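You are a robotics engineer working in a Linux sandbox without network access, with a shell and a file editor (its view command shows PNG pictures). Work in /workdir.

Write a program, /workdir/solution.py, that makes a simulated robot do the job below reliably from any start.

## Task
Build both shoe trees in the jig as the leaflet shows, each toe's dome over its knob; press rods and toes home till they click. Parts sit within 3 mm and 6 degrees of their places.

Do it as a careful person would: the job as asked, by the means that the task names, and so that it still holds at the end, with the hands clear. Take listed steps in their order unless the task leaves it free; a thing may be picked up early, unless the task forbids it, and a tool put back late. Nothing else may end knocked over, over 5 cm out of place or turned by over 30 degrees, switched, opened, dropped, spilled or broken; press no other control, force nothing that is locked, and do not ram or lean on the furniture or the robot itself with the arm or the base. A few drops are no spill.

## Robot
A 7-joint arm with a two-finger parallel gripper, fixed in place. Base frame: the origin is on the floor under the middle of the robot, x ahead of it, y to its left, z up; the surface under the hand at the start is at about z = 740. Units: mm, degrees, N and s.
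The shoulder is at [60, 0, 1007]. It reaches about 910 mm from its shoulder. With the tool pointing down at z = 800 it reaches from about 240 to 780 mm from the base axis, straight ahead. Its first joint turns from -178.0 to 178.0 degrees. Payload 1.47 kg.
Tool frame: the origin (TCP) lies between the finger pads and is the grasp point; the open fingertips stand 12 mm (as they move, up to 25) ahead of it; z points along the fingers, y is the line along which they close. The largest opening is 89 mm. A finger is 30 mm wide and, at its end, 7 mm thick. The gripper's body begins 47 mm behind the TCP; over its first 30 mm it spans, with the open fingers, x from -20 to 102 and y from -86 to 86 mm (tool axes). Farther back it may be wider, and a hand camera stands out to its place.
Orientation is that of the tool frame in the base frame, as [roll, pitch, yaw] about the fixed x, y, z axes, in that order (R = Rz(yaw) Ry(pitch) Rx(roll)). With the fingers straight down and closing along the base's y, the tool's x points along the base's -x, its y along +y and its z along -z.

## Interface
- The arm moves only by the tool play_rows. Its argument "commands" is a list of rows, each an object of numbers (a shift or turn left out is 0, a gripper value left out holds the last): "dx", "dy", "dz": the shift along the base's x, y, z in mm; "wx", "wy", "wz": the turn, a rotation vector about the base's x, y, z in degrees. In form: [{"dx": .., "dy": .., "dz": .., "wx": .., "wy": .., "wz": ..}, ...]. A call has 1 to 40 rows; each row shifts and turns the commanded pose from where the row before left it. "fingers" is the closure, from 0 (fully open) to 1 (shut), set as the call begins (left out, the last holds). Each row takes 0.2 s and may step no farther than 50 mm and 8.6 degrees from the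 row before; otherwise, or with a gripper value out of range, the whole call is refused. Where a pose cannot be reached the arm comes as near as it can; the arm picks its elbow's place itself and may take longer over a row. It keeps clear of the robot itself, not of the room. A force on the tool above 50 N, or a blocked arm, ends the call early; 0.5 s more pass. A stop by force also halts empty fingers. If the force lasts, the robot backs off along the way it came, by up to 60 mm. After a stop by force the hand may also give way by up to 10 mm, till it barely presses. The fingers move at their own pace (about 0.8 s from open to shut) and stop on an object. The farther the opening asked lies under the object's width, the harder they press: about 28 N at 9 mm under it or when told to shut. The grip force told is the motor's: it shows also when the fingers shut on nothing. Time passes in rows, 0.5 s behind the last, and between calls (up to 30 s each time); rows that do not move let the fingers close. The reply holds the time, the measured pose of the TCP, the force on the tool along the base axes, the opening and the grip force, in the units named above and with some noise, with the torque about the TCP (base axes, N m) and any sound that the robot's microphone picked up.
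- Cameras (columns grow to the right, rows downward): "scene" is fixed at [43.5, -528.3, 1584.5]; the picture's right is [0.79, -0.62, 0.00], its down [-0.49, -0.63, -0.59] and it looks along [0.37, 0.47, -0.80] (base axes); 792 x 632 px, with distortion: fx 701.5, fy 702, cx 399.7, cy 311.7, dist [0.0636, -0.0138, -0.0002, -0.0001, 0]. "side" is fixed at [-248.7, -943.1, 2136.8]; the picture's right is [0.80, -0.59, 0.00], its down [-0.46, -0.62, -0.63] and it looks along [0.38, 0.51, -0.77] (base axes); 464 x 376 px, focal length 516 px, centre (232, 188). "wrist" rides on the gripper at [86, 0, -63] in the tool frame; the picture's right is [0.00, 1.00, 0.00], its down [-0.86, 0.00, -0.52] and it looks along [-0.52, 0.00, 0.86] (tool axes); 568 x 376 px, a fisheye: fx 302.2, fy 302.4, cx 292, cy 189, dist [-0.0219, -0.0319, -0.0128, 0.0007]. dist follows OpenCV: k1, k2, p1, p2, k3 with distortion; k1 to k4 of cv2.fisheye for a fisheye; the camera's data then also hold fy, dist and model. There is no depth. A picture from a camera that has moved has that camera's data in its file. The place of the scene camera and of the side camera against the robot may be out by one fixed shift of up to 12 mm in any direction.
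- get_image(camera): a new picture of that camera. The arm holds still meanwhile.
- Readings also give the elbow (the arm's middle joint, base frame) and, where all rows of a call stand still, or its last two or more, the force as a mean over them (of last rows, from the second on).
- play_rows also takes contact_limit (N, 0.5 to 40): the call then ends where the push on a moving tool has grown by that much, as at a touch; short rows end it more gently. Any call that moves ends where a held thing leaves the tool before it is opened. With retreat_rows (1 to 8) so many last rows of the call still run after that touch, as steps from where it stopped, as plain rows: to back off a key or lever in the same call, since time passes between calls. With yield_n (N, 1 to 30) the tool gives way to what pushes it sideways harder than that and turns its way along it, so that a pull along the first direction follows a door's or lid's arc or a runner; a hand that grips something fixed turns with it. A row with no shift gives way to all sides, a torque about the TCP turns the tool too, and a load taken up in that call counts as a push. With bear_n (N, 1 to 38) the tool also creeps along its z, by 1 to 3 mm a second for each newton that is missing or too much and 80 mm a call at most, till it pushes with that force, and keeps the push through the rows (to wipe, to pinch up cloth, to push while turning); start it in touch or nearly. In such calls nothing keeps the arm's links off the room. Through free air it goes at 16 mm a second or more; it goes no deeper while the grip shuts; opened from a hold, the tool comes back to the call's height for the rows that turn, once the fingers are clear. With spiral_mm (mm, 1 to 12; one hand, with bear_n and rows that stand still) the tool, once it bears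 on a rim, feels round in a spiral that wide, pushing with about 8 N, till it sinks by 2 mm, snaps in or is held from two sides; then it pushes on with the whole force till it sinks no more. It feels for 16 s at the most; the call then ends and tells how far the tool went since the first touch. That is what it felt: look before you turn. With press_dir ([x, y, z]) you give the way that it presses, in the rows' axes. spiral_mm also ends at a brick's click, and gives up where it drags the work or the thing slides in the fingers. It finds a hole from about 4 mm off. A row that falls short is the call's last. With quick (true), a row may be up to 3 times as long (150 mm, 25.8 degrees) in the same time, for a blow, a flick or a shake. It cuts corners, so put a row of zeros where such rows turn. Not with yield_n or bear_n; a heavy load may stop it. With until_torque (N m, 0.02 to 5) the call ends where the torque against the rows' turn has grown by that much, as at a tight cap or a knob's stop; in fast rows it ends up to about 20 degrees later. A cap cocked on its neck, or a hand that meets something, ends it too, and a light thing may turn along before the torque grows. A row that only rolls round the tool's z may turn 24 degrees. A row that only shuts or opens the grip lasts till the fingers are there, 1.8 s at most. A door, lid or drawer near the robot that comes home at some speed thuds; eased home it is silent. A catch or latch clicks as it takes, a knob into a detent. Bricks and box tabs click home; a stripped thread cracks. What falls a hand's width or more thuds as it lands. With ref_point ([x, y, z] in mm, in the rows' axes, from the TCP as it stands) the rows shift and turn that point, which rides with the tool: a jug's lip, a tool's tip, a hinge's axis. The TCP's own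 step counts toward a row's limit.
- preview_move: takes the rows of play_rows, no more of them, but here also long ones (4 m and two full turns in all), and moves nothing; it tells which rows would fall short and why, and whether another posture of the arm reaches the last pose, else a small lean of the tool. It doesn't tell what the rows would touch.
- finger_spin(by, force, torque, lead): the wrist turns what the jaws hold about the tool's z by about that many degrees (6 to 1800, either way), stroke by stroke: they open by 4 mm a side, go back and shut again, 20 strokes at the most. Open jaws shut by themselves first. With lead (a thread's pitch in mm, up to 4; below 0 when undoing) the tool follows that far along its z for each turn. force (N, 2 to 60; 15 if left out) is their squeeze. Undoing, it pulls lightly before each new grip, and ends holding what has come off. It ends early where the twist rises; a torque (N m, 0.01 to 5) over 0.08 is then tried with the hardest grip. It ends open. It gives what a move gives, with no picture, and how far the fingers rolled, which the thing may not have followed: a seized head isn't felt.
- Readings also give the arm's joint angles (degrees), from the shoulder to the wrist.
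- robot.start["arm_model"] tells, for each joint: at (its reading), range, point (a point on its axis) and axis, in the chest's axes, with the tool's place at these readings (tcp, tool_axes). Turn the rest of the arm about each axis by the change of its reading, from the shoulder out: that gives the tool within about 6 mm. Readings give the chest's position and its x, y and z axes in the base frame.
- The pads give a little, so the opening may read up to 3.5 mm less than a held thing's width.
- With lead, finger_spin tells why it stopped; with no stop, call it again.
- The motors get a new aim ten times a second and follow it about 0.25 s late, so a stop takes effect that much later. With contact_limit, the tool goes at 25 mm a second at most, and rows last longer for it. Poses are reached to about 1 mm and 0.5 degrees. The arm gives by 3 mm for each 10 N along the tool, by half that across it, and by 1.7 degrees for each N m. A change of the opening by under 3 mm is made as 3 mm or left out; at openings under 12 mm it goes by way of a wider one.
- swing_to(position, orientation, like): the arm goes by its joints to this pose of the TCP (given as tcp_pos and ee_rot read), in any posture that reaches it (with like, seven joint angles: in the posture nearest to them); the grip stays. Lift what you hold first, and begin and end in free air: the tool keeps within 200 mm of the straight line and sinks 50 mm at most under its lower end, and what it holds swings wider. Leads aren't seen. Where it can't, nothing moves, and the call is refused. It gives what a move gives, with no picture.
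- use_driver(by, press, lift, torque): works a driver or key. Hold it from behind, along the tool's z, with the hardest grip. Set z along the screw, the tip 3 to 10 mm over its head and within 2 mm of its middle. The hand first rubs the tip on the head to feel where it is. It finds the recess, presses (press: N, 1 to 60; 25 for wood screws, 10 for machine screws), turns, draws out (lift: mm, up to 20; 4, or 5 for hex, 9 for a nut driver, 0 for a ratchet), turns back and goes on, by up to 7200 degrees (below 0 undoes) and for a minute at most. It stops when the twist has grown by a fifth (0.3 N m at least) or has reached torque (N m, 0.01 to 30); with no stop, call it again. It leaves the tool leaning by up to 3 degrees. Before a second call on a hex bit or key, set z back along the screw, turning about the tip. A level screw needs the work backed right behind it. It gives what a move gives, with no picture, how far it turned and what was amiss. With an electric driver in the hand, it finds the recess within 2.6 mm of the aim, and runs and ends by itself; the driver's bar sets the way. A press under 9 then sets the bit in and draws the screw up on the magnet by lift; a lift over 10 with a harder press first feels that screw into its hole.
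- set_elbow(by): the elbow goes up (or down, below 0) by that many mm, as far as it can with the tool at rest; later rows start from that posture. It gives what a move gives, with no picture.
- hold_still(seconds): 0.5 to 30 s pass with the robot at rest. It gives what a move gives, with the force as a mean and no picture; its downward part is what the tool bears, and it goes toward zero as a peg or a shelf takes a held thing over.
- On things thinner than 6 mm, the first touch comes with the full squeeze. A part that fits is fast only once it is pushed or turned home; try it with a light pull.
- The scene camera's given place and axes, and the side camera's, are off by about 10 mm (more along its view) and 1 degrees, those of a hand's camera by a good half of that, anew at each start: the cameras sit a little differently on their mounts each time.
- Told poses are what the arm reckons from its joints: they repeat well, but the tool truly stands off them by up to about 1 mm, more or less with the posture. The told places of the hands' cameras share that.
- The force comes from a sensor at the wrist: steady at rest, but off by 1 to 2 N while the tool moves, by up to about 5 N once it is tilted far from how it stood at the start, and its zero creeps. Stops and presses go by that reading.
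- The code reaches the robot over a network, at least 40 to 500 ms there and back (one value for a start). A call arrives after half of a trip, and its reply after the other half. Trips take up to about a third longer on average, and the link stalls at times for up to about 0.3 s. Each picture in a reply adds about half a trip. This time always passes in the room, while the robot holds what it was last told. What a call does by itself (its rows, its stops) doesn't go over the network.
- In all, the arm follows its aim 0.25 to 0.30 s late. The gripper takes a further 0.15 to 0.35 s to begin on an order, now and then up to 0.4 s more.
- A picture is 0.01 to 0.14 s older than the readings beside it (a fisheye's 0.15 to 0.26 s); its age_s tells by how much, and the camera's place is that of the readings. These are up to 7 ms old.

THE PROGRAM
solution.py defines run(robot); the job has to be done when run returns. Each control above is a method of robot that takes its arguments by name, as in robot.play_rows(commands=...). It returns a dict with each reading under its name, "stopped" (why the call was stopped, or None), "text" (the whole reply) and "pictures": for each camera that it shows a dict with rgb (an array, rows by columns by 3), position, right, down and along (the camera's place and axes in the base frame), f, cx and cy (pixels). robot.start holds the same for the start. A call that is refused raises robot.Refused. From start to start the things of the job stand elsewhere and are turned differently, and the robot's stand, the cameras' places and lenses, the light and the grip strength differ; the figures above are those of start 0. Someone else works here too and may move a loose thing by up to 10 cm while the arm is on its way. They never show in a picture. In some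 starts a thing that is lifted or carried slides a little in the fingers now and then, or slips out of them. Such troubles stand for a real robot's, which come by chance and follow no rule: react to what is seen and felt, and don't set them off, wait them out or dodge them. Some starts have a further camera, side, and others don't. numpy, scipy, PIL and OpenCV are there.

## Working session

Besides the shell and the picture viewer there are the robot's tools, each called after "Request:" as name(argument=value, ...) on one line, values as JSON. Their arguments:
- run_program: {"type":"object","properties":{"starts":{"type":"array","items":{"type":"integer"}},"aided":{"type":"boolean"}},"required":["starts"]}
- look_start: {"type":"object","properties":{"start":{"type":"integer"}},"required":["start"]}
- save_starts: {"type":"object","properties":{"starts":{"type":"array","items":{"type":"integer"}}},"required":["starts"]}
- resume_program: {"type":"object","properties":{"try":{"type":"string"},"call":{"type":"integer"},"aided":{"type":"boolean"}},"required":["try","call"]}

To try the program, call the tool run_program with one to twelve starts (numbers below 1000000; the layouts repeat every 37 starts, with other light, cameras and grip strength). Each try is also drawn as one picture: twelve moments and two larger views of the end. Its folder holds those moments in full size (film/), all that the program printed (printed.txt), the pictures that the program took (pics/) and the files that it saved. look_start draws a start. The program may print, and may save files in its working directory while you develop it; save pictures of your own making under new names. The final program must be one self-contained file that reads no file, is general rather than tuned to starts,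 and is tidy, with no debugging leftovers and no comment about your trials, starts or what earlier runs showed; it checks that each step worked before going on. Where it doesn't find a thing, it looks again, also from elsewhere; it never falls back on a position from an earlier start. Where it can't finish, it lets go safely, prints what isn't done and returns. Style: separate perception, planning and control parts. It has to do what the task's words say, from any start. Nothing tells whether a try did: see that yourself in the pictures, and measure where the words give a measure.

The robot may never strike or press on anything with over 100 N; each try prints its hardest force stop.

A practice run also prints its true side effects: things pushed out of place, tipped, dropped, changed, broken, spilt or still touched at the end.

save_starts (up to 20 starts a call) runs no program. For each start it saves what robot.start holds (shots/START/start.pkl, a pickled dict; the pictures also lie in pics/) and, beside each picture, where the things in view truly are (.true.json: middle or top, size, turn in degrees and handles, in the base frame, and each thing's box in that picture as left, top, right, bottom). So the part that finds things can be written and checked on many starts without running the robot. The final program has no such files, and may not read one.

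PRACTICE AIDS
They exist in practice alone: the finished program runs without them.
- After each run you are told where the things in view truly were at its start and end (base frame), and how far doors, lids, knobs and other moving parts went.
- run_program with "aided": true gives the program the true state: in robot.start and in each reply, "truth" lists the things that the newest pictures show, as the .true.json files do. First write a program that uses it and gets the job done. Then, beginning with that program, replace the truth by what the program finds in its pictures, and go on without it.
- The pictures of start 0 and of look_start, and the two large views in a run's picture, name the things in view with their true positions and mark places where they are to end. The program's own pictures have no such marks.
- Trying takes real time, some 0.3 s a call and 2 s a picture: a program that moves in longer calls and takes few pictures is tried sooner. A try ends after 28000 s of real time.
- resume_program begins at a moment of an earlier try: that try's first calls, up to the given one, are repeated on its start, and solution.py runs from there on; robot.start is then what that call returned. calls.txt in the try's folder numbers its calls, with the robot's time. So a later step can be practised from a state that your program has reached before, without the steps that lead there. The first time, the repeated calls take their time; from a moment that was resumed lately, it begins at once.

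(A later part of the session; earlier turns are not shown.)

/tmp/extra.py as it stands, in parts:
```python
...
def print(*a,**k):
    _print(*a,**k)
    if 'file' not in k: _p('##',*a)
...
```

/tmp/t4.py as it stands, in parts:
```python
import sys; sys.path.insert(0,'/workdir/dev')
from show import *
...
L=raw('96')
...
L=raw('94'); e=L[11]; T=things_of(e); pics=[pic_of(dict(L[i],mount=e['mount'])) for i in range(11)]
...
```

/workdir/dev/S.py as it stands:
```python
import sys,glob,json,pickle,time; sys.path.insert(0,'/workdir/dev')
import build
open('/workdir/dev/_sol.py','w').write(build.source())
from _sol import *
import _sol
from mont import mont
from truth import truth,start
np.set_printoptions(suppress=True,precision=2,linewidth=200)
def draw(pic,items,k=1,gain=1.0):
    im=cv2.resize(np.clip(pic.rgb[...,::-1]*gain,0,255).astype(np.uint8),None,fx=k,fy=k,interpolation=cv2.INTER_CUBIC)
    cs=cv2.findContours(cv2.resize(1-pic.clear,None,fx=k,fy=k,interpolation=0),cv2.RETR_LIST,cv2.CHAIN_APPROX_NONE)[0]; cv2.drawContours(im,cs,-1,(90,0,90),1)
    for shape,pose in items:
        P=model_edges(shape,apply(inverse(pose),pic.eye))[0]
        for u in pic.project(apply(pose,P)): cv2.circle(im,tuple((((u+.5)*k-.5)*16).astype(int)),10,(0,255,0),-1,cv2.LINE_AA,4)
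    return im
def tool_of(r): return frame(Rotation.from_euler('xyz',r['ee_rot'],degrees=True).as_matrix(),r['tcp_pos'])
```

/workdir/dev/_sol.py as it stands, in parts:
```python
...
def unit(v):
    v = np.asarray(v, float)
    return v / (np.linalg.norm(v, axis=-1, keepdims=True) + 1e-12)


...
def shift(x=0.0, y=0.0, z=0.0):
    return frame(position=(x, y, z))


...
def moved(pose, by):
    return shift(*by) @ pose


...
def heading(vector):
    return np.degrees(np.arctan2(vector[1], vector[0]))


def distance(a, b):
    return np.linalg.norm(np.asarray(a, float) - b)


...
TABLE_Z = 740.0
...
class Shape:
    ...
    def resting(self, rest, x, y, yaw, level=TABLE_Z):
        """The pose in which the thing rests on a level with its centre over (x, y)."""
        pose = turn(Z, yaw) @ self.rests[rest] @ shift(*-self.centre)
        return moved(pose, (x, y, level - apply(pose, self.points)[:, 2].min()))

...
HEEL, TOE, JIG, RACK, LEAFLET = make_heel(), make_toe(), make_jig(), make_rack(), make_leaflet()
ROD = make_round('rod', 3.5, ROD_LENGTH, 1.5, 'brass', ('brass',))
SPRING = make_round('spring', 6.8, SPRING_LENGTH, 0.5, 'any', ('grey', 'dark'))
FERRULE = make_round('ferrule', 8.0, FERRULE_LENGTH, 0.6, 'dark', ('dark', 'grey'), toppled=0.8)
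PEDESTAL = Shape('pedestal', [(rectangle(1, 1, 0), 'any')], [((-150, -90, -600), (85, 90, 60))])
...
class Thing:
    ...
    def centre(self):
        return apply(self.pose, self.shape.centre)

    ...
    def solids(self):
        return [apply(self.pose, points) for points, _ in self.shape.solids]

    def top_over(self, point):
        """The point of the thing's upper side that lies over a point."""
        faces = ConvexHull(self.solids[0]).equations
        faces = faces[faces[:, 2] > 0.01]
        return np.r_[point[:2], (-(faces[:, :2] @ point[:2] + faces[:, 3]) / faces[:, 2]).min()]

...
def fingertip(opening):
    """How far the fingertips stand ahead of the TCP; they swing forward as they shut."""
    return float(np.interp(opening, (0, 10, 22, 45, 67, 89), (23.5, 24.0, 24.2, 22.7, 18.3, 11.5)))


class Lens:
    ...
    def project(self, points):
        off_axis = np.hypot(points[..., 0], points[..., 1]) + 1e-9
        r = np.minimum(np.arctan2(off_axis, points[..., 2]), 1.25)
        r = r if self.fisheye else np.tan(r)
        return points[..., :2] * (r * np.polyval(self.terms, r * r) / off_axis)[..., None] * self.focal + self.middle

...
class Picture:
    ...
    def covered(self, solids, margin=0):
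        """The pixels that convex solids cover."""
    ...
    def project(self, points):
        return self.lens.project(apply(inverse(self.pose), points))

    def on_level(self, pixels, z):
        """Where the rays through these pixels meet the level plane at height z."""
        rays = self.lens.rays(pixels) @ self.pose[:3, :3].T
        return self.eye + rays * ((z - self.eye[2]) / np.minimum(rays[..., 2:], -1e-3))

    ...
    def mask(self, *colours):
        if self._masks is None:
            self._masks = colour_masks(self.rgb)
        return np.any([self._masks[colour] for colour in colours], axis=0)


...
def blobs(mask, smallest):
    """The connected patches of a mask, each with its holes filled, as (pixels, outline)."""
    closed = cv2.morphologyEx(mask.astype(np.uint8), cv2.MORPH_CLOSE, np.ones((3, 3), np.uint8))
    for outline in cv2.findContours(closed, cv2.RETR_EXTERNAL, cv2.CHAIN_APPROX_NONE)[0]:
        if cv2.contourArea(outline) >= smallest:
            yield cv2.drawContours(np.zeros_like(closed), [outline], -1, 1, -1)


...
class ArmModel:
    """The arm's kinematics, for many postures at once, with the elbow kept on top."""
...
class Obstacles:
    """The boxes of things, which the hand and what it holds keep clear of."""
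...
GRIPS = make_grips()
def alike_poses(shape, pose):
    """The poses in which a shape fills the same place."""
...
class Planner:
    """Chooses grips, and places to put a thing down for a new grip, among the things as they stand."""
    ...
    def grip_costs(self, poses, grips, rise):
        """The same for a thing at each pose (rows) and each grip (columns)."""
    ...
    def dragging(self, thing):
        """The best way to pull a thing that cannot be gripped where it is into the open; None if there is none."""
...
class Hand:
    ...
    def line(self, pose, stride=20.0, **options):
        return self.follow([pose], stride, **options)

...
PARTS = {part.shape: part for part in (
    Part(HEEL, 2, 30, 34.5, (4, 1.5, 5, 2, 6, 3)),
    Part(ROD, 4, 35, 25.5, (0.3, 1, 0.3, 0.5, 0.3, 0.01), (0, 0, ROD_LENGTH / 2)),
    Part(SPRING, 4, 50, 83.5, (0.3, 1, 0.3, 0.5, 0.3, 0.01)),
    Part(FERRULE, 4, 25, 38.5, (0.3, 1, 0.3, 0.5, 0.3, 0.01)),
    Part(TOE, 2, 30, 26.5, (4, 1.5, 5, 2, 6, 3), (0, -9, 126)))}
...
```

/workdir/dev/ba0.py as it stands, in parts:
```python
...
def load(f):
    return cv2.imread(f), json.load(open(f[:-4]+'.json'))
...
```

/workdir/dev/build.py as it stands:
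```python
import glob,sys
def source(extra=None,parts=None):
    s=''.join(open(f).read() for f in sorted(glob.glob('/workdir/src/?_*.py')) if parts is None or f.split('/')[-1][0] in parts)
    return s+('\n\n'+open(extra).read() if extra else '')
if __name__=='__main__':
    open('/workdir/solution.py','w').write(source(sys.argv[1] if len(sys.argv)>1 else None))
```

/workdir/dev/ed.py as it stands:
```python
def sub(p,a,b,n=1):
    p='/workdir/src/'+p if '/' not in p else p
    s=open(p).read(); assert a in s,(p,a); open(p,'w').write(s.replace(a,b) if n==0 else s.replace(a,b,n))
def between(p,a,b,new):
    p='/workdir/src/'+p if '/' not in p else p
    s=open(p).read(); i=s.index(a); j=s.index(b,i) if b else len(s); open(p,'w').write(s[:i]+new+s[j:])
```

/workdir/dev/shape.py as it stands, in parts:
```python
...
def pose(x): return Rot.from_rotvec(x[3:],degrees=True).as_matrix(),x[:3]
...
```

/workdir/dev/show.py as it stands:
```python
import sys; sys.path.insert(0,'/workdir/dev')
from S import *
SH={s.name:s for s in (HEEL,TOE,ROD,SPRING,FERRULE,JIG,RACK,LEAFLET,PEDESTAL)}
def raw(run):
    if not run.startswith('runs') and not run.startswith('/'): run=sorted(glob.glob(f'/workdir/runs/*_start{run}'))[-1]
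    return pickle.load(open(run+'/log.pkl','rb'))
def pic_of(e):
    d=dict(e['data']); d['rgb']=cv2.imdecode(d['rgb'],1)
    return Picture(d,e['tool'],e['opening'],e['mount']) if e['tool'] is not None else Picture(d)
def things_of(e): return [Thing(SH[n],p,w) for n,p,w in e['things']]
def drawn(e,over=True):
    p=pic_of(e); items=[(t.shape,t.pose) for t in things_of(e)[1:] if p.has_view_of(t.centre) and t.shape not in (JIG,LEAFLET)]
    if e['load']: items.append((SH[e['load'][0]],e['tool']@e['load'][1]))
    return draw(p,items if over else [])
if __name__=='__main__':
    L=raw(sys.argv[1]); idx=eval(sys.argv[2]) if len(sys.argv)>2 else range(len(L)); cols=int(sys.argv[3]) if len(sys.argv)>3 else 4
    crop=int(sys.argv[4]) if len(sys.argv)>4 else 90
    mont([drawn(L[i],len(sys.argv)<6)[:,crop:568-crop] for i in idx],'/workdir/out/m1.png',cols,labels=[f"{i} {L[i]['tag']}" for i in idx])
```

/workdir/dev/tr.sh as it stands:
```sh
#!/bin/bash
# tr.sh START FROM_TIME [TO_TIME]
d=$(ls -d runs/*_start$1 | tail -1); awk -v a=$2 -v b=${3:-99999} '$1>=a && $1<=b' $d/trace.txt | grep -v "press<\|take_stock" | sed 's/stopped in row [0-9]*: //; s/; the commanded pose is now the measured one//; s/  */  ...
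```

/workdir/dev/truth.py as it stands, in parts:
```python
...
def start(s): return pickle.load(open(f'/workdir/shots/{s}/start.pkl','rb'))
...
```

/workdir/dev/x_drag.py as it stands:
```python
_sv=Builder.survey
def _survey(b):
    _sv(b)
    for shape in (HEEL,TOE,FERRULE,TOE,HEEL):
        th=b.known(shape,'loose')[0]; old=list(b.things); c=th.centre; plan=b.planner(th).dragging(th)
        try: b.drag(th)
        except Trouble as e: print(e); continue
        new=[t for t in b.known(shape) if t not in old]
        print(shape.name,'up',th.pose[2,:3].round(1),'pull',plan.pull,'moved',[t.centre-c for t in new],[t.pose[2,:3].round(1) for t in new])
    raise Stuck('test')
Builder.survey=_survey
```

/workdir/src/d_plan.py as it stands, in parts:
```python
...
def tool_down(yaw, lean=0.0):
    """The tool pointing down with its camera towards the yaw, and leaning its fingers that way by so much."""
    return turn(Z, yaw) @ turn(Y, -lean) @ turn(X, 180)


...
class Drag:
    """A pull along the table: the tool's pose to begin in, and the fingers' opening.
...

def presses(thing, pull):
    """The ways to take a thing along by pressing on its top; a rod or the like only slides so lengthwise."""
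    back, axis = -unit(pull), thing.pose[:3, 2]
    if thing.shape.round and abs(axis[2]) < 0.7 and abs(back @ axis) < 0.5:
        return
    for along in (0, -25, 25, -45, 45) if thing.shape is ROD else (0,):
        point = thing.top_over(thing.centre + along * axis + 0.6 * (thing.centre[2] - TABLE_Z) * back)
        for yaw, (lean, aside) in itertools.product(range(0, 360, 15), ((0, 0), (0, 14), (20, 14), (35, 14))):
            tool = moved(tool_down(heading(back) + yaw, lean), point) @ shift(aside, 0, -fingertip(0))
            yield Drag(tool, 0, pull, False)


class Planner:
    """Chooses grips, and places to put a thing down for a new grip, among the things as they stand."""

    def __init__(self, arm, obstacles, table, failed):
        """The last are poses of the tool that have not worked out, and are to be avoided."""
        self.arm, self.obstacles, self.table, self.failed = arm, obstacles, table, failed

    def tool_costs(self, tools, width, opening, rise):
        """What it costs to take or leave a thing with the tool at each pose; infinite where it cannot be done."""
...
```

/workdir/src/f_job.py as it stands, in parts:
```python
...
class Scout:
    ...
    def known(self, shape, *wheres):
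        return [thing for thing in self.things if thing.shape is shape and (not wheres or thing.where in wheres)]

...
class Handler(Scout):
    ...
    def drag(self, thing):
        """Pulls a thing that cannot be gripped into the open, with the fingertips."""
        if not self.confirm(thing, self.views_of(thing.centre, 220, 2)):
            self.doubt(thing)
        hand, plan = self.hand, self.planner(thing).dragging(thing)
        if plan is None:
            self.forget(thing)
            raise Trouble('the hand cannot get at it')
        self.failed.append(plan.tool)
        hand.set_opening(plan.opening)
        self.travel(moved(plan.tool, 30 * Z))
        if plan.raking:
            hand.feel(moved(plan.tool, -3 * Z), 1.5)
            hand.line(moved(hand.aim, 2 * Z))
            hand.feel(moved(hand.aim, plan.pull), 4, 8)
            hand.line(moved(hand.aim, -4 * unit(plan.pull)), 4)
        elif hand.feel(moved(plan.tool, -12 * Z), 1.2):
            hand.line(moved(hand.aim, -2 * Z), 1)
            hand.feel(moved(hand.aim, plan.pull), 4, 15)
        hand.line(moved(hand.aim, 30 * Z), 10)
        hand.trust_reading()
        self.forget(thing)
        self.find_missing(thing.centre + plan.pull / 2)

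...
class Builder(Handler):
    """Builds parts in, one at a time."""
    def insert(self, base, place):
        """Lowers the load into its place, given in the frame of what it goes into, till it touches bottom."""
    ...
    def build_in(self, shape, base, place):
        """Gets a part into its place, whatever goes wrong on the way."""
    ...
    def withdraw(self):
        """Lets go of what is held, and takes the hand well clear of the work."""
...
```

Request:
resume_program(try="030_start96", call=407, aided=true)

```text
start 96: the program ran to its end; ended at 831 s after 58 calls; force stops 0; side effects: none; picture: runs/031_start96/film.png
truly, at the start (base frame, mm): heel block middle [186.0, 521.0, 775.0], turned 99.0 degrees; coil spring middle [612.0, 249.0, 790.0], turned 113.0 degrees; spring ferrule middle [689.0, 355.0, 746.0], turned -167.0 degrees; coil spring middle [627.0, 213.0, 790.0], turned 113.0 degrees; spring ferrule middle [757.0, 258.0, 746.0], turned -143.0 degrees; heel block middle [238.0, 374.0, 775.0], turned 47.0 degrees; coil spring middle [643.0, 176.0, 790.0], turned 113.0 degrees; spring ferrule middle [414.0, 288.0, 746.0], turned -89.0 degrees; coil spring middle [658.0, 139.0, 790.0], turned 113.0 degrees; spring ferrule middle [354.0, 320.0, 746.0], turned 33.0 degrees; brass rod middle [656.0, 268.0, 799.0], turned 113.0 degrees; brass rod middle [672.0, 231.0, 799.0], turned 113.0 degrees; toe block middle [329.0, 581.0, 755.0], turned -86.0 degrees; brass rod middle [687.0, 194.0, 799.0], turned 113.0 degrees; brass rod middle [702.0, 157.0, 799.0], turned 113.0 degrees; toe block middle [167.0, 771.0, 755.0], turned 66.0 degrees
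truly, at the end (base frame, mm): heel block middle [506.0, 330.0, 791.0], turned -46.0 degrees; coil spring middle [503.0, 346.0, 848.0], turned 123.0 degrees; spring ferrule middle [417.0, 432.0, 877.0], turned 58.0 degrees; coil spring middle [397.0, 451.0, 848.0], turned 14.0 degrees; spring ferrule middle [396.0, 451.0, 877.0], turned -7.0 degrees; heel block middle [401.0, 435.0, 791.0], turned -44.0 degrees; coil spring middle [417.0, 431.0, 848.0], turned 148.0 degrees; coil spring middle [521.0, 327.0, 848.0], turned -46.0 degrees; brass rod middle [522.0, 326.0, 855.0], turned -15.0 degrees; brass rod middle [502.0, 346.0, 855.0], turned 164.0 degrees; toe block middle [511.0, 335.0, 946.0], turned -45.0 degrees; brass rod middle [397.0, 451.0, 855.0], turned 166.0 degrees; brass rod middle [417.0, 432.0, 855.0], turned -60.0 degrees; toe block middle [146.0, 819.0, 755.0], turned 42.0 degrees
touch [-0.1  0.5  1.9] [ 0.2 -0.5  1.2]
pressed [0.  0.6 1.8] [ 0.2 -1.2  3. ] [([150.0, 842.0, 755.0], 103, None)]
   [-1.3 -3.1  2.2] [0.  0.5 3.8] [([149.0, 841.0, 755.0], 106, None)]
   [-1.2 -7.3  1.8] [0.3 0.6 2.9] [([149.0, 840.0, 755.0], 107, None)]
   [ -1.6 -11.6   0.7] [0.2 0.7 2.7] [([149.0, 840.0, 755.0], 107, None)]
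   [ -1.9 -16.1  -0.4] [0.4 0.1 1.4] [([149.0, 840.0, 755.0], 107, None)]
   [ -1.9 -20.    0.1] [ 0.2 -0.2  0.2] [([150.0, 842.0, 755.0], 103, None)]
   [ -2.4 -23.4  -0.5] [ 0.4 -0.4  0.3] [([150.0, 842.0, 755.0], 103, None)]
[149.9 841.4 754.9] [([150.0, 842.0, 755.0], 103, None)]
touch [-0.6  0.3  2.2] [ 0.1 -0.6  1.2]
pressed [0.2 0.4 1.9] [ 0.  -2.3  5.6] [([150.0, 843.0, 755.0], 103, None)]
   [-1.  -2.6  1.9] [-0.4  0.7  5.1] [([150.0, 842.0, 755.0], 105, None)]
   [-1.1 -6.6  1.8] [-0.3  0.7  4.5] [([149.0, 841.0, 755.0], 107, None)]
   [ -1.1 -10.6   0.7] [0.3 1.1 3.9] [([149.0, 841.0, 755.0], 107, None)]
   [ -1.6 -15.   -0.4] [0.1 0.8 3.3] [([149.0, 841.0, 755.0], 107, None)]
   [ -1.9 -19.7  -1.3] [-0.1  0.5  2.8] [([149.0, 841.0, 755.0], 107, None)]
   [ -2.3 -24.   -2.6] [0.  0.1 2.2] [([149.0, 841.0, 755.0], 107, None)]
[149.9 841.4 754.9] [([150.0, 843.0, 755.0], 103, None)]
touch [0.9 0.2 1.6] [0.2 0.  0.8]
pressed [0.6 0.4 1.5] [ 1.2 -1.6  4.3] [([149.0, 843.0, 755.0], 103, None)]
   [-0.6 -3.2  1.4] [0.1 1.1 4.5] [([148.0, 840.0, 755.0], 103, None)]
   [-0.7 -6.9  1.5] [0.7 1.  4.1] [([148.0, 836.0, 755.0], 103, None)]
   [ -1.5 -11.2   1.8] [0.3 0.  4.1] [([148.0, 832.0, 755.0], 103, None)]
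   [ -1.4 -14.9   1.7] [0.1 1.1 4.4] [([147.0, 828.0, 755.0], 103, None)]
   [ -2.1 -18.8   1.5] [0.4 1.  4.2] [([147.0, 824.0, 755.0], 103, None)]
   [ -2.4 -23.    1.5] [0.4 1.2 4.4] [([146.0, 820.0, 755.0], 103, None)]
[149.9 841.4 754.9] [([146.0, 819.0, 755.0], 103, None)]
```

```bash
cd /workdir && cat > /tmp/e6.py <<'EOF'
import sys; sys.path.insert(0,'/workdir/dev')
from ed import *
between('d_plan.py',"def presses(","class Planner",'''def presses(thing, pull):
    """The ways to take a thing along by pressing on its top, so far back that it does not tip; none if it would roll."""
    back, axis = -unit(pull), thing.pose[:3, 2]
    if thing.shape.round and abs(axis[2]) < 0.7 and abs(back @ axis) < 0.5:
        return
    behind_middle = min(1.3 * (thing.centre[2] - TABLE_Z), 0.5 * ((thing.solids[0] - thing.centre) @ back).max())
    for along in (0, -25, 25, -45, 45) if thing.shape is ROD else (0,):
        point = thing.top_over(thing.centre + along * axis + behind_middle * back)
        for yaw, (lean, aside) in itertools.product(range(0, 360, 15), ((0, 0), (0, 14), (20, 14), (35, 14), (50, 14), (60, 14))):
            tool = moved(tool_down(heading(back) + yaw, lean), point) @ shift(aside, 0, -fingertip(0))
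            yield Drag(tool, 0, pull, False)


''')
sub('f_job.py',"hand.line(moved(hand.aim, -2 * Z), 1)","hand.line(moved(hand.aim, -3.5 * Z), 1)")
EOF
python3 /tmp/e6.py && python3 /tmp/t4.py | head -3 && cat > dev/x_resume.py <<'EOF'
def run(robot):
    st=_pk.load(open('/workdir/shots/72/start.pkl','rb')); L=_pk.load(open('/workdir/runs/'+_RUN+'/log.pkl','rb')); e=L[_PIC]
    SH={s.name:s for s in (HEEL,TOE,ROD,SPRING,FERRULE,JIG,RACK,LEAFLET,PEDESTAL)}
    robot.start.update({k:st[k] for k in ('arm_model','chest axes','chest position') if k not in robot.start})
    b=Builder(robot); b.things=[Thing(SH[n],p,w) for n,p,w in e['things']]; b.table=e['table']; b.jig=b.known(JIG)[0]; b.hand.mount_error=e['mount']
    try:
        for heel in b.known(HEEL,'built in'):
            if not any(distance(t.centre[:2],heel.centre[:2])<30 for t in b.known(TOE,'built in')): b.build_in(TOE,heel,shift(0,0,57))
        print('built')
    except Stuck as e: print('stuck',e)
    finally: _pk.dump(_LOG,open('log.pkl','wb'))
    b.withdraw()
EOF
(cat dev/log.py; echo "_RUN,_PIC='030_start96',90"; cat dev/x_resume.py) > /tmp/extra.py; python3 dev/build.py /tmp/extra.py
```

```text
Traceback (most recent call last):
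  File "/tmp/t4.py", line 4, in <module>
    L=raw('96')
  File "/workdir/dev/show.py", line 6, in raw
    return pickle.load(open(run+'/log.pkl','rb'))
                       ~~~~^^^^^^^^^^^^^^^^^^^^^
FileNotFoundError: [Errno 2] No such file or directory: '/workdir/runs/031_start96/log.pkl'
```

Request:
resume_program(try="030_start96", call=407, aided=true)

```text
start 96: the program ran to its end; ended at 936 s after 86 calls; force stops 0; side effects: none; picture: runs/032_start96/film.png
truly, at the start (base frame, mm): heel block middle [186.0, 521.0, 775.0], turned 99.0 degrees; coil spring middle [612.0, 249.0, 790.0], turned 113.0 degrees; spring ferrule middle [689.0, 355.0, 746.0], turned -167.0 degrees; coil spring middle [627.0, 213.0, 790.0], turned 113.0 degrees; spring ferrule middle [757.0, 258.0, 746.0], turned -143.0 degrees; heel block middle [238.0, 374.0, 775.0], turned 47.0 degrees; coil spring middle [643.0, 176.0, 790.0], turned 113.0 degrees; spring ferrule middle [414.0, 288.0, 746.0], turned -89.0 degrees; coil spring middle [658.0, 139.0, 790.0], turned 113.0 degrees; spring ferrule middle [354.0, 320.0, 746.0], turned 33.0 degrees; brass rod middle [656.0, 268.0, 799.0], turned 113.0 degrees; brass rod middle [672.0, 231.0, 799.0], turned 113.0 degrees; toe block middle [329.0, 581.0, 755.0], turned -86.0 degrees; brass rod middle [687.0, 194.0, 799.0], turned 113.0 degrees; brass rod middle [702.0, 157.0, 799.0], turned 113.0 degrees; toe block middle [167.0, 771.0, 755.0], turned 66.0 degrees
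truly, at the end (base frame, mm): heel block middle [506.0, 330.0, 791.0], turned -46.0 degrees; coil spring middle [503.0, 346.0, 848.0], turned 123.0 degrees; coil spring middle [397.0, 451.0, 848.0], turned 15.0 degrees; heel block middle [401.0, 435.0, 791.0], turned -44.0 degrees; coil spring middle [417.0, 431.0, 848.0], turned 149.0 degrees; coil spring middle [521.0, 327.0, 848.0], turned -46.0 degrees; toe block middle [511.0, 335.0, 946.0], turned -45.0 degrees; toe block middle [405.0, 440.0, 946.0], turned -44.0 degrees; shoe tree jig middle [460.0, 389.0, 765.0], turned -45.0 degrees
Trouble with a toe: it is not where it was.
built
```

```bash
cd /workdir && W=150 dev/tr.sh 96 760 900 | grep -v "confirm<search\|inspect<\|truth-est" | head -24; nproc; cat > dev/t_far.py <<'EOF'
# far things: G = grip, L = last-resort grip, r = rake, p = press, - = nothing
import sys; sys.path.insert(0,'/workdir/dev')
from show import *
from _sol import PARTS
from multiprocessing import Pool
st=pickle.load(open(sorted(glob.glob('/workdir/shots/*/start.pkl'))[0],'rb')); arm=ArmModel(st)
e=raw('runs/030_start96')[90]; T=[t for t in things_of(e) if t.where!='loose']; heel=[t for t in T if t.shape is HEEL][1]
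P=Planner(arm,Obstacles(T),e['table'],[])
def one(a):
    name,rest,d,yaw=a; shape=SH[name]
    th=Thing(shape,shape.resting(rest,60+d*np.cos(np.radians(80)),d*np.sin(np.radians(80)),80+yaw))
    if np.isfinite(P.grip_costs(alike_poses(shape,th.pose),GRIPS[shape],PARTS[shape].lift).min()): return 'G'
    dr=P.dragging(th); return '-' if dr is None else 'r' if dr.raking else 'p'
with Pool(4) as pool:
  for name,rest,yaws in (('toe','on its dome',range(0,360,30)),('heel','upright',range(0,180,15)),('ferrule','upright',[0]),('ferrule','lying',range(0,180,30)),('rod','lying',range(0,180,30))):
    print(name,rest,'  '.join(f'{d}:'+''.join(pool.map(one,[(name,rest,d,y) for y in yaws])) for d in (760,800,840,880,910)),flush=True)
EOF
OMP_NUM_THREADS=1 timeout 560 python3 dev/t_far.py
```

```text
765 approach toe [166.3 771.8 753.5] cost 54.5 final False w 77 z [-0.1 0.4 -0.9]
774 #0 confirm<approach toe [ 1.8 0.1 -0. 0.1 -0.4 -0.4 0. ] 0.03 350
774 #0 confirm<approach toe [-3.1 5.7 -0.2 -1.4 -0.5 -1.2 -0.2] 0.04 348
774 ## Trouble with a toe: it is not where it was.
786 explain toe [148.8 841.9 756.2] [ 0.1 -1. -0.2] 0.91
791 drag toe [148.8 841.9 756.2]
794 #4 confirm<drag toe [ 0.8 -0.5 -0.9 0.7 1. 0.1 -0.1] 1.0 244
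802 set_opening<drag [143.6 792.9 873.5] F [ 0.2 -0.4 0.4] w 0.0 
810 feel<drag [144.8 853.9 808.9] F [ 0.2 -0.6 0.9] w 0.0 TOUCH 
832 explain toe [147.6 721.1 754.9] [ 0.1 -1. -0.2] 0.98
847 explain toe [148.2 721.2 754.7] [ 0.1 -1. -0.2] 0.94
847 approach toe [148.2 721.2 754.7] cost 5.3 final False w 77 z [-0.6 0.6 -0.6]
859 #10 confirm<approach toe [-0. 0.2 0.4 -0.5 -0.3 -0.1 -0. ] 1.0 310
866 #11 confirm<take toe [ 0.1 -0.5 0.1 -0.3 -0.2 0.1 0.1] 0.99 270
868 set_opening<grip [148.6 723.1 769.4] F [ 0.3 -0.6 0.4] w 76.4 
870 put_down [137.1 673.5 740. ] [ 0. -0. 1.] z [-0.7 0.4 -0.7]
885 feel<put_down [146.6 668.2 799.1] F [ 0.4 -0.3 0.9] w 76.4 TOUCH 
888 approach toe [134.9 675.1 803. ] cost 0.0 final True w 74 z [-0. 0. -1.]
895 #14 confirm<approach toe [ 0.2 -0.2 -0. 0. -0. -0. -0.2] 0.99 310
2
toe on its dome 760:GGGGGGGGGGGG  800:GGGGGGGGGGGG  840:ppGGGpppGGGp  880:pppppppppppp  910:------------
heel upright 760:GGGGGGGGGGGG  800:GGGGGGGGGGGG  840:GGGGGGGGGGGG  880:Gppppppppppp  910:------------
ferrule upright 760:G  800:G  840:G  880:p  910:-
ferrule lying 760:GGGGGG  800:GGGGGG  840:GGGGGG  880:Gppppp  910:------
rod lying 760:rGGGGG  800:rrGGGr  840:rrGGGr  880:-ppppp  910:---p--
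```

```bash
cd /workdir && sed -i "s/print(shape.name,'up'/print(shape.name,plan.raking,'up'/" dev/x_drag.py && cat dev/log.py dev/x_drag.py > /tmp/extra.py; python3 dev/build.py /tmp/extra.py
```

```text
(no output)
```

Request:
run_program(starts=[97], aided=true)

```text
start 97: the program ran to its end; ended at 428 s after 162 calls; force stops 0; side effects: none; picture: runs/033_start97/film.png
truly, at the start (base frame, mm): heel block middle [458.0, 412.0, 775.0], turned -69.0 degrees; coil spring middle [586.0, 56.0, 790.0], turned 131.0 degrees; spring ferrule middle [338.0, 125.0, 746.0], turned 79.0 degrees; coil spring middle [612.0, 26.0, 790.0], turned 131.0 degrees; spring ferrule middle [653.0, 244.0, 746.0], turned 167.0 degrees; heel block middle [177.0, 574.0, 775.0], turned -11.0 degrees; coil spring middle [638.0, -5.0, 790.0], turned 131.0 degrees; spring ferrule middle [370.0, 190.0, 746.0], turned -117.0 degrees; coil spring middle [664.0, -35.0, 790.0], turned 131.0 degrees; spring ferrule middle [612.0, -55.0, 746.0], turned -49.0 degrees; brass rod middle [623.0, 87.0, 799.0], turned 131.0 degrees; brass rod middle [649.0, 57.0, 799.0], turned 131.0 degrees; toe block middle [232.0, 289.0, 755.0], turned 48.0 degrees; brass rod middle [675.0, 26.0, 799.0], turned 131.0 degrees; brass rod middle [701.0, -4.0, 799.0], turned 131.0 degrees; toe block middle [277.0, 409.0, 755.0], turned -148.0 degrees
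truly, at the end (base frame, mm): heel block middle [474.0, 454.0, 775.0], turned -70.0 degrees; coil spring middle [586.0, 56.0, 790.0], turned 131.0 degrees; spring ferrule middle [338.0, 125.0, 746.0], turned 79.0 degrees; coil spring middle [612.0, 26.0, 790.0], turned 131.0 degrees; spring ferrule middle [640.0, 293.0, 746.0], turned 171.0 degrees; heel block middle [136.0, 605.0, 775.0], turned -7.0 degrees; coil spring middle [638.0, -5.0, 790.0], turned 131.0 degrees; spring ferrule middle [370.0, 190.0, 746.0], turned -117.0 degrees; coil spring middle [664.0, -35.0, 790.0], turned 131.0 degrees; spring ferrule middle [612.0, -55.0, 746.0], turned -49.0 degrees; brass rod middle [623.0, 87.0, 799.0], turned 131.0 degrees; brass rod middle [649.0, 57.0, 799.0], turned 131.0 degrees; toe block middle [271.0, 251.0, 755.0], turned 47.0 degrees; brass rod middle [675.0, 26.0, 799.0], turned 131.0 degrees; brass rod middle [701.0, -4.0, 799.0], turned 131.0 degrees; toe block middle [282.0, 453.0, 755.0], turned -166.0 degrees
heel True up [0. 0. 1.] pull [-22.9  51.1   0. ] moved [array([-41.7,  31.3,   0.6])] [array([0., 0., 1.])]
toe True up [ 0.1 -1.  -0.2] pull [-28.8  48.    0. ] moved [array([ 3.4, 48.1,  0.6])] [array([ 0.1, -1. , -0.2])]
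ferrule True up [-0.  0.  1.] pull [-27.9 -48.6   0. ] moved [array([-12.4,  49.6,  -0. ])] [array([ 0., -0.,  1.])]
toe True up [ 0.1 -1.  -0.2] pull [ 40.2 -39.    0. ] moved [array([ 38.9, -37.4,   0.5])] [array([ 0.1, -1. , -0.2])]
heel True up [-0. -0.  1.] pull [-11.7  54.8   0. ] moved [array([15.8, 42.2, -0.2])] [array([ 0., -0.,  1.])]
Stopped, as test. Not done: the heels, rods, springs, ferrules, toes.
```

```bash
cd /workdir && cat dev/log.py dev/x_drop.py > /tmp/extra.py; python3 dev/build.py /tmp/extra.py
```

```text
(no output)
```

Request:
run_program(starts=[98,99,119,120], aided=true)

```text
start 98: the program ran to its end; ended at 1092 s after 469 calls; force stops 0; side effects: none; picture: runs/034_start98/film.png
truly, at the start (base frame, mm): heel block middle [248.0, 544.0, 775.0], turned 59.0 degrees; coil spring middle [602.0, 264.0, 790.0], turned 144.0 degrees; spring ferrule middle [645.0, 500.0, 746.0], turned -19.0 degrees; coil spring middle [634.0, 240.0, 790.0], turned 144.0 degrees; spring ferrule middle [562.0, 128.0, 746.0], turned 17.0 degrees; heel block middle [336.0, 675.0, 775.0], turned -97.0 degrees; coil spring middle [667.0, 216.0, 790.0], turned 144.0 degrees; spring ferrule middle [633.0, 380.0, 746.0], turned -115.0 degrees; coil spring middle [699.0, 193.0, 790.0], turned 144.0 degrees; spring ferrule middle [503.0, 278.0, 746.0], turned -61.0 degrees; brass rod middle [631.0, 302.0, 799.0], turned 144.0 degrees; brass rod middle [663.0, 279.0, 799.0], turned 144.0 degrees; toe block middle [90.0, 506.0, 755.0], turned -2.0 degrees; brass rod middle [695.0, 255.0, 799.0], turned 144.0 degrees; brass rod middle [727.0, 231.0, 799.0], turned 144.0 degrees; toe block middle [250.0, 789.0, 755.0], turned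 -49.0 degrees
truly, at the end (base frame, mm): heel block middle [471.0, 365.0, 791.0], turned -44.0 degrees; coil spring middle [361.0, 488.0, 848.0], turned -16.0 degrees; spring ferrule middle [362.0, 488.0, 877.0], turned 85.0 degrees; coil spring middle [381.0, 467.0, 848.0], turned -46.0 degrees; spring ferrule middle [487.0, 362.0, 877.0], turned -86.0 degrees; heel block middle [364.0, 471.0, 791.0], turned -46.0 degrees; coil spring middle [487.0, 362.0, 848.0], turned 134.0 degrees; spring ferrule middle [467.0, 381.0, 877.0], turned -68.0 degrees; coil spring middle [467.0, 382.0, 848.0], turned -177.0 degrees; spring ferrule middle [381.0, 468.0, 877.0], turned 118.0 degrees; brass rod middle [467.0, 381.0, 855.0], turned -179.0 degrees; brass rod middle [487.0, 362.0, 855.0], turned -44.0 degrees; toe block middle [369.0, 476.0, 946.0], turned -47.0 degrees; brass rod middle [381.0, 468.0, 855.0], turned -152.0 degrees; brass rod middle [361.0, 488.0, 855.0], turned 121.0 degrees; toe block middle [475.0, 370.0, 946.0], turned -44.0 degrees
Trouble with a heel: it slipped in the fingers.
Both shoe trees are built.

start 99: the program ran to its end; ended at 1279 s after 664 calls; force stops 0; side effects: st ferrule1 on the floor; picture: runs/034_start99/film.png
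truly, at the start (base frame, mm): heel block middle [716.0, 220.0, 775.0], turned 113.0 degrees; coil spring middle [599.0, -377.0, 790.0], turned 68.0 degrees; spring ferrule middle [469.0, -533.0, 746.0], turned 126.0 degrees; coil spring middle [584.0, -414.0, 790.0], turned 68.0 degrees; spring ferrule middle [425.0, -384.0, 746.0], turned 165.0 degrees; heel block middle [376.0, -90.0, 775.0], turned 10.0 degrees; coil spring middle [569.0, -451.0, 790.0], turned 68.0 degrees; spring ferrule middle [468.0, -624.0, 746.0], turned -16.0 degrees; coil spring middle [554.0, -488.0, 790.0], turned 68.0 degrees; spring ferrule middle [658.0, -157.0, 746.0], turned -39.0 degrees; brass rod middle [644.0, -395.0, 799.0], turned 68.0 degrees; brass rod middle [629.0, -432.0, 799.0], turned 68.0 degrees; toe block middle [731.0, 70.0, 755.0], turned 130.0 degrees; brass rod middle [614.0, -469.0, 799.0], turned 68.0 degrees; brass rod middle [598.0, -506.0, 799.0], turned 68.0 degrees; toe block middle [391.0, 22.0, 755.0], turned -77.0 degrees
truly, at the end (base frame, mm): heel block middle [491.0, -124.0, 791.0], turned -89.0 degrees; coil spring middle [501.0, -261.0, 848.0], turned 99.0 degrees; coil spring middle [501.0, -110.0, 848.0], turned -51.0 degrees; heel block middle [491.0, -275.0, 791.0], turned -90.0 degrees; coil spring middle [501.0, -289.0, 848.0], turned -95.0 degrees; spring ferrule middle [501.0, -139.0, 877.0], turned -14.0 degrees; coil spring middle [500.0, -138.0, 848.0], turned -74.0 degrees; brass rod middle [500.0, -110.0, 855.0], turned -82.0 degrees; brass rod middle [500.0, -289.0, 855.0], turned -165.0 degrees; toe block middle [498.0, -275.0, 946.0], turned -90.0 degrees; brass rod middle [501.0, -261.0, 855.0], turned -135.0 degrees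; brass rod middle [500.0, -138.0, 855.0], turned -165.0 degrees; toe block middle [391.0, 22.0, 755.0], turned -77.0 degrees; shoe tree jig middle [500.0, -200.0, 765.0], turned -90.0 degrees
Trouble with a rod: it slipped in the fingers.
Trouble with a rod: it slipped in the fingers.
Trouble with a spring: it slipped in the fingers.
Trouble with a spring: it slipped in the fingers.
Trouble with a ferrule: it slipped in the fingers.
Trouble with a ferrule: it slipped in the fingers.
Trouble with a ferrule: it slipped in the fingers.
STUCK no more ferrules are to be found
Both shoe trees are built.

start 119: the program ran to its end; ended at 2598 s after 1311 calls; force stops 0; side effects: none; picture: runs/034_start119/film.png
truly, at the start (base frame, mm): heel block middle [504.0, 256.0, 775.0], turned 1.0 degrees; coil spring middle [497.0, -219.0, 790.0], turned 83.0 degrees; spring ferrule middle [314.0, -143.0, 746.0], turned -43.0 degrees; coil spring middle [492.0, -258.0, 790.0], turned 83.0 degrees; spring ferrule middle [359.0, -135.0, 746.0], turned -18.0 degrees; heel block middle [336.0, -17.0, 775.0], turned 98.0 degrees; coil spring middle [487.0, -298.0, 790.0], turned 83.0 degrees; spring ferrule middle [512.0, -410.0, 746.0], turned 147.0 degrees; coil spring middle [482.0, -338.0, 790.0], turned 83.0 degrees; spring ferrule middle [350.0, -72.0, 746.0], turned -6.0 degrees; brass rod middle [545.0, -224.0, 799.0], turned 83.0 degrees; brass rod middle [540.0, -264.0, 799.0], turned 83.0 degrees; toe block middle [305.0, 321.0, 755.0], turned -171.0 degrees; brass rod middle [535.0, -304.0, 799.0], turned 83.0 degrees; brass rod middle [530.0, -344.0, 799.0], turned 83.0 degrees; toe block middle [537.0, 414.0, 755.0], turned 98.0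 degrees
truly, at the end (base frame, mm): heel block middle [441.0, 75.0, 791.0], turned -92.0 degrees; coil spring middle [454.0, -74.0, 849.0], turned -135.0 degrees; spring ferrule middle [314.0, -143.0, 746.0], turned -43.0 degrees; coil spring middle [451.0, -61.0, 893.0], turned -46.0 degrees; spring ferrule middle [611.0, -18.0, 747.0], turned 20.0 degrees; heel block middle [441.0, -75.0, 791.0], turned -90.0 degrees; coil spring middle [450.0, 61.0, 848.0], turned 70.0 degrees; spring ferrule middle [451.0, -90.0, 877.0], turned 39.0 degrees; coil spring middle [451.0, -89.0, 848.0], turned -98.0 degrees; spring ferrule middle [451.0, -61.0, 922.0], turned -40.0 degrees; brass rod middle [451.0, -61.0, 855.0], turned 135.0 degrees; brass rod middle [451.0, -89.0, 855.0], turned -61.0 degrees; toe block middle [305.0, 321.0, 755.0], turned -171.0 degrees; brass rod middle [494.0, -135.0, 795.0], turned 148.0 degrees; brass rod middle [450.0, 61.0, 855.0], turned -61.0 degrees; toe block middle [537.0, 414.0, 755.0], turned 98.0 degrees
Trouble with a heel: it slipped in the fingers.
Trouble with a rod: it slipped in the fingers.
STUCK no more rods are to be found
Trouble with a spring: it slipped in the fingers.
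Trouble with a spring: it is not seen in its place.
Trouble with a spring: it is not seen in its place.
Trouble with a spring: it did not go in.
Trouble with a ferrule: it did not go in.
Trouble with a ferrule: it slipped in the fingers.
Trouble with a ferrule: it did not go in.
Trouble with a ferrule: it did not go in.
Trouble with a ferrule: it did not go in.
Trouble with a ferrule: it did not go in.
Trouble with a ferrule: it did not go in.
STUCK a ferrule could not be built in
Both shoe trees are built.

start 120: the program ran to its end; ended at 953 s after 493 calls; force stops 0; side effects: none; picture: runs/034_start120/film.png
truly, at the start (base frame, mm): heel block middle [67.0, 440.0, 775.0], turned -155.0 degrees; coil spring middle [521.0, 133.0, 790.0], turned 156.0 degrees; spring ferrule middle [556.0, 354.0, 746.0], turned -56.0 degrees; coil spring middle [557.0, 117.0, 790.0], turned 156.0 degrees; spring ferrule middle [399.0, 163.0, 746.0], turned 115.0 degrees; heel block middle [289.0, 217.0, 775.0], turned 13.0 degrees; coil spring middle [594.0, 101.0, 790.0], turned 156.0 degrees; spring ferrule middle [740.0, 150.0, 746.0], turned -104.0 degrees; coil spring middle [630.0, 85.0, 790.0], turned 156.0 degrees; spring ferrule middle [733.0, 50.0, 746.0], turned -27.0 degrees; brass rod middle [540.0, 177.0, 799.0], turned 156.0 degrees; brass rod middle [577.0, 161.0, 799.0], turned 156.0 degrees; toe block middle [248.0, 481.0, 755.0], turned -47.0 degrees; brass rod middle [613.0, 145.0, 799.0], turned 156.0 degrees; brass rod middle [650.0, 129.0, 799.0], turned 156.0 degrees; toe block middle [433.0, 479.0, 803.0], turned 134.0 degrees
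truly, at the end (base frame, mm): heel block middle [329.0, 365.0, 791.0], turned -47.0 degrees; coil spring middle [452.0, 256.0, 848.0], turned -165.0 degrees; coil spring middle [346.0, 362.0, 848.0], turned -167.0 degrees; heel block middle [435.0, 259.0, 791.0], turned -44.0 degrees; coil spring middle [431.0, 276.0, 848.0], turned 180.0 degrees; coil spring middle [326.0, 382.0, 848.0], turned -10.0 degrees; brass rod middle [345.0, 361.0, 855.0], turned -91.0 degrees; brass rod middle [326.0, 382.0, 855.0], turned -128.0 degrees; toe block middle [334.0, 370.0, 946.0], turned -46.0 degrees; brass rod middle [432.0, 275.0, 855.0], turned 1.0 degrees; brass rod middle [452.0, 255.0, 855.0], turned -135.0 degrees; toe block middle [440.0, 264.0, 946.0], turned -44.0 degrees; shoe tree jig middle [389.0, 318.0, 765.0], turned -45.0 degrees
Trouble with a rod: it slipped in the fingers.
Trouble with a spring: it slipped in the fingers.
Trouble with a ferrule: it slipped in the fingers.
Both shoe trees are built.
```

```bash
cd /workdir; grep -h "DROP\|LANDED" runs/034_start{98,99,119,120}/trace.txt | cut -c1-120; python3 - <<'EOF'
import sys; sys.path.insert(0,'/workdir/dev')
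from show import *
L=raw('119'); print([(i,e['tag'][:14],round(e['t'])) for i,e in enumerate(L) if 25<i<62])
EOF
grep "explain rod" runs/034_start119/trace.txt | head -12 | cut -c1-100
```

```text
134 DROP heel [179.8 -79.1  94.1]
169 LANDED heel [206.9 -15.9  23.7] tilt 83 found pics 19 24
187 DROP rod [-103.1  -43.7  201.7]
226 LANDED rod [-106.5 -123.2    2.6] tilt 90 found pics 28 37
353 DROP rod [ 89.7  -0.1 170.6]
399 LANDED rod [183.6 -35.6   2.8] tilt 90 found pics 52 61
513 DROP spring [-61.   -0.5 206.6]
543 DROP spring [-55.  -35.3 197.2]
585 LANDED spring [ -44.6 -164.3    4.7] tilt 90 found pics 79 88
699 DROP ferrule [-147.6   46.   125.9]
800 DROP ferrule [  20.4 -124.5   60.9]
933 DROP ferrule [ 45.5   8.3 199.9]
1028 LANDED ferrule [-204.   417.2 -735. ] tilt 90 NOT FOUND pics 135 154
80 DROP heel [-41.2  -2.3 115.1]
133 LANDED heel [-3.3 69.9 29.3] tilt 98 found pics 13 22
133 LANDED heel [-24.3 120.9  34.3] tilt 0 found pics 13 22
450 DROP rod [-134.6  -43.8  153. ]
539 LANDED rod [-135.6  -43.7   54.9] tilt 1 NOT FOUND pics 51 68
741 DROP spring [-73.2  -2.8 222.7]
891 LANDED spring [-73.4  -2.7 107.7] tilt 0 NOT FOUND pics 96 117
1803 DROP ferrule [-45.5 -62.7 142.3]
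1853 LANDED ferrule [ -19.  -161.     6.9] tilt 90 found pics 248 257
229 DROP rod [-153.2  -14.5  194. ]
256 LANDED rod [-181.7   47.1    3.6] tilt 90 found pics 34 39
439 DROP spring [-148.5   -2.8  155.4]
462 LANDED spring [-148.5   -3.1   21.7] tilt 0 found pics 62 66
642 DROP ferrule [-191.1  -26.1  110.5]
683 LANDED ferrule [-154.9  -81.6    5.8] tilt 180 found pics 89 94
[(26, 'stands<build_i', 193), (27, 'approach<fetch', 212), (28, 'approach<fetch', 226), (29, 'take<fetch<bui', 233), (30, 'inspect<take<f', 238), (31, 'inspect<put_do', 254), (32, 'approach<fetch', 280), (33, 'approach<fetch', 293), (34, 'take<fetch<bui', 301), (35, 'inspect<take<f', 306), (36, 'inspect<insert', 314), (37, 'stands<build_i', 328), (38, 'approach<fetch', 343), (39, 'take<fetch<bui', 350), (40, 'inspect<take<f', 354), (41, 'inspect<insert', 363), (42, 'stands<build_i', 380), (43, 'approach<fetch', 393), (44, 'take<fetch<bui', 400), (45, 'inspect<take<f', 404), (46, 'inspect<insert', 410), (47, 'stands<build_i', 428), (48, 'approach<fetch', 434), (49, 'take<fetch<bui', 441), (50, 'inspect<take<f', 446), (51, 'views<views_of', 464), (52, 'views<views_of', 467), (53, 'views<sweep<fi', 471), (54, 'views<sweep<fi', 475), (55, 'views<sweep<fi', 478), (56, 'views<sweep<fi', 482), (57, 'views<sweep<fi', 487), (58, 'views<sweep<fi', 498), (59, 'views<sweep<fi', 502), (60, 'views<sweep<fi', 506), (61, 'views<sweep<fi', 508)]
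487    explain rod [ 470.9 -298.4  771.3] [-0.  1. -0.] 0.47
487    explain rod [ 473.5 -267.5  771.2] [-0.  1.  0.] 0.4
487    explain rod [ 470.9 -298.4  771.3] [-0.  1. -0.] 0.47
487    explain rod [ 473.5 -267.5  771.2] [-0.  1.  0.] 0.4
487    explain rod [ 470.9 -298.4  771.3] [-0.  1. -0.] 0.47
487    explain rod [ 473.5 -267.5  771.2] [-0.  1.  0.] 0.4
611    explain rod [ 470.4 -298.1  771.5] [-0.  1.  0.] 0.42
611    explain rod [ 470.4 -298.1  771.5] [-0.  1.  0.] 0.42
611    explain rod [ 470.4 -298.1  771.5] [-0.  1.  0.] 0.42
```

```bash
cd /workdir && python3 dev/show.py 119 "[51,52,54,55,59,64]" 3 110 raw
```

```text
(no output)
```

View /workdir/out/m1.png

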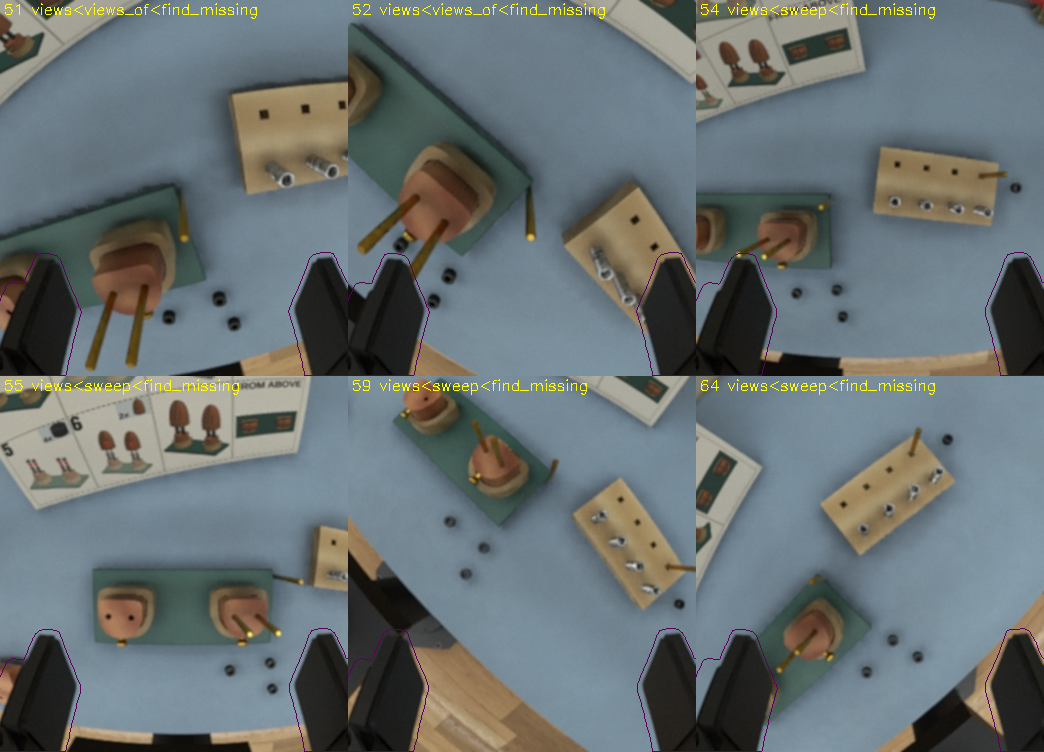

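```bash
cd /workdir && cat > /tmp/t5.py <<'EOF'
import sys; sys.path.insert(0,'/workdir/dev')
from show import *
ims=[]
for run,idx,c in (('runs/034_start119',(51,52,55,59),(494,-135,795)),('runs/029_start74',(29,30,31,28),(452,-164,811))):
    L=raw(run)
    for i in idx:
        p=pic_of(L[i]); T=[t for t in things_of(L[i])[1:] if not(t.shape is ROD and t.where=='loose')]; rod=Thing(ROD,shift(*c)); own=p.covered(rod.solids)&(p.clear>0)
        jig=[t for t in T if t.shape is JIG][0]
        out=[]
        for sup in (None,jig):
            solids=[s for t in T for s in t.solids[t is sup:]]; m=p.mask('brass')&(p.clear>0)&~p.covered(solids,2)
            for patch in blobs(m,12):
                if (patch&own).any():
                    spot=p.on_level(np.argwhere(patch)[:,::-1].mean(0),755); out.append((sup and 'jig',int(patch.sum()),round(patch.sum()*(distance(spot,p.eye)/302)**2/ROD.area,2)))
        print(run[-3:],i,'own',own.sum(),'brass',p.mask('brass')[own].mean().round(2),'beige',p.mask('beige')[own].mean().round(2),'wood',p.mask('wood')[own].mean().round(2),'dark',p.mask('dark')[own].mean().round(2),out)
        u=p.project(np.array(c,float)).astype(int); im=p.rgb[...,::-1].astype(np.uint8); mk=np.where(p.mask('brass')[...,None],(0,255,255),im).astype(np.uint8)
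        crop=lambda a:cv2.resize(cv2.getRectSubPix(a,(70,70),(float(u[0]),float(u[1]))),None,fx=2,fy=2,interpolation=0)
        ims.append(np.vstack([crop(im),crop(mk)]))
cv2.imwrite('/workdir/out/m1.png',np.hstack(ims))
EOF
python3 /tmp/t5.py
```

```text
119 51 own 543 brass 0.36 beige 0.16 wood 0.0 dark 0.07 [('jig', 200, np.float64(0.31))]
119 52 own 532 brass 0.32 beige 0.13 wood 0.0 dark 0.12 [(None, 176, np.float64(0.27)), ('jig', 176, np.float64(0.27))]
119 55 own 200 brass 0.24 beige 0.2 wood 0.0 dark 0.27 [(None, 49, np.float64(0.18)), ('jig', 49, np.float64(0.18))]
119 59 own 178 brass 0.17 beige 0.17 wood 0.0 dark 0.17 [(None, 26, np.float64(0.09)), ('jig', 30, np.float64(0.1))]
t74 29 own 490 brass 0.33 beige 0.25 wood 0.0 dark 0.01 []
t74 30 own 487 brass 0.38 beige 0.26 wood 0.0 dark 0.02 [(None, 26, np.float64(0.04)), ('jig', 188, np.float64(0.28))]
t74 31 own 476 brass 0.48 beige 0.23 wood 0.07 dark 0.0 []
t74 28 own 587 brass 0.44 beige 0.19 wood 0.14 dark 0.0 [(None, 192, np.float64(0.33)), ('jig', 249, np.float64(0.42))]
```

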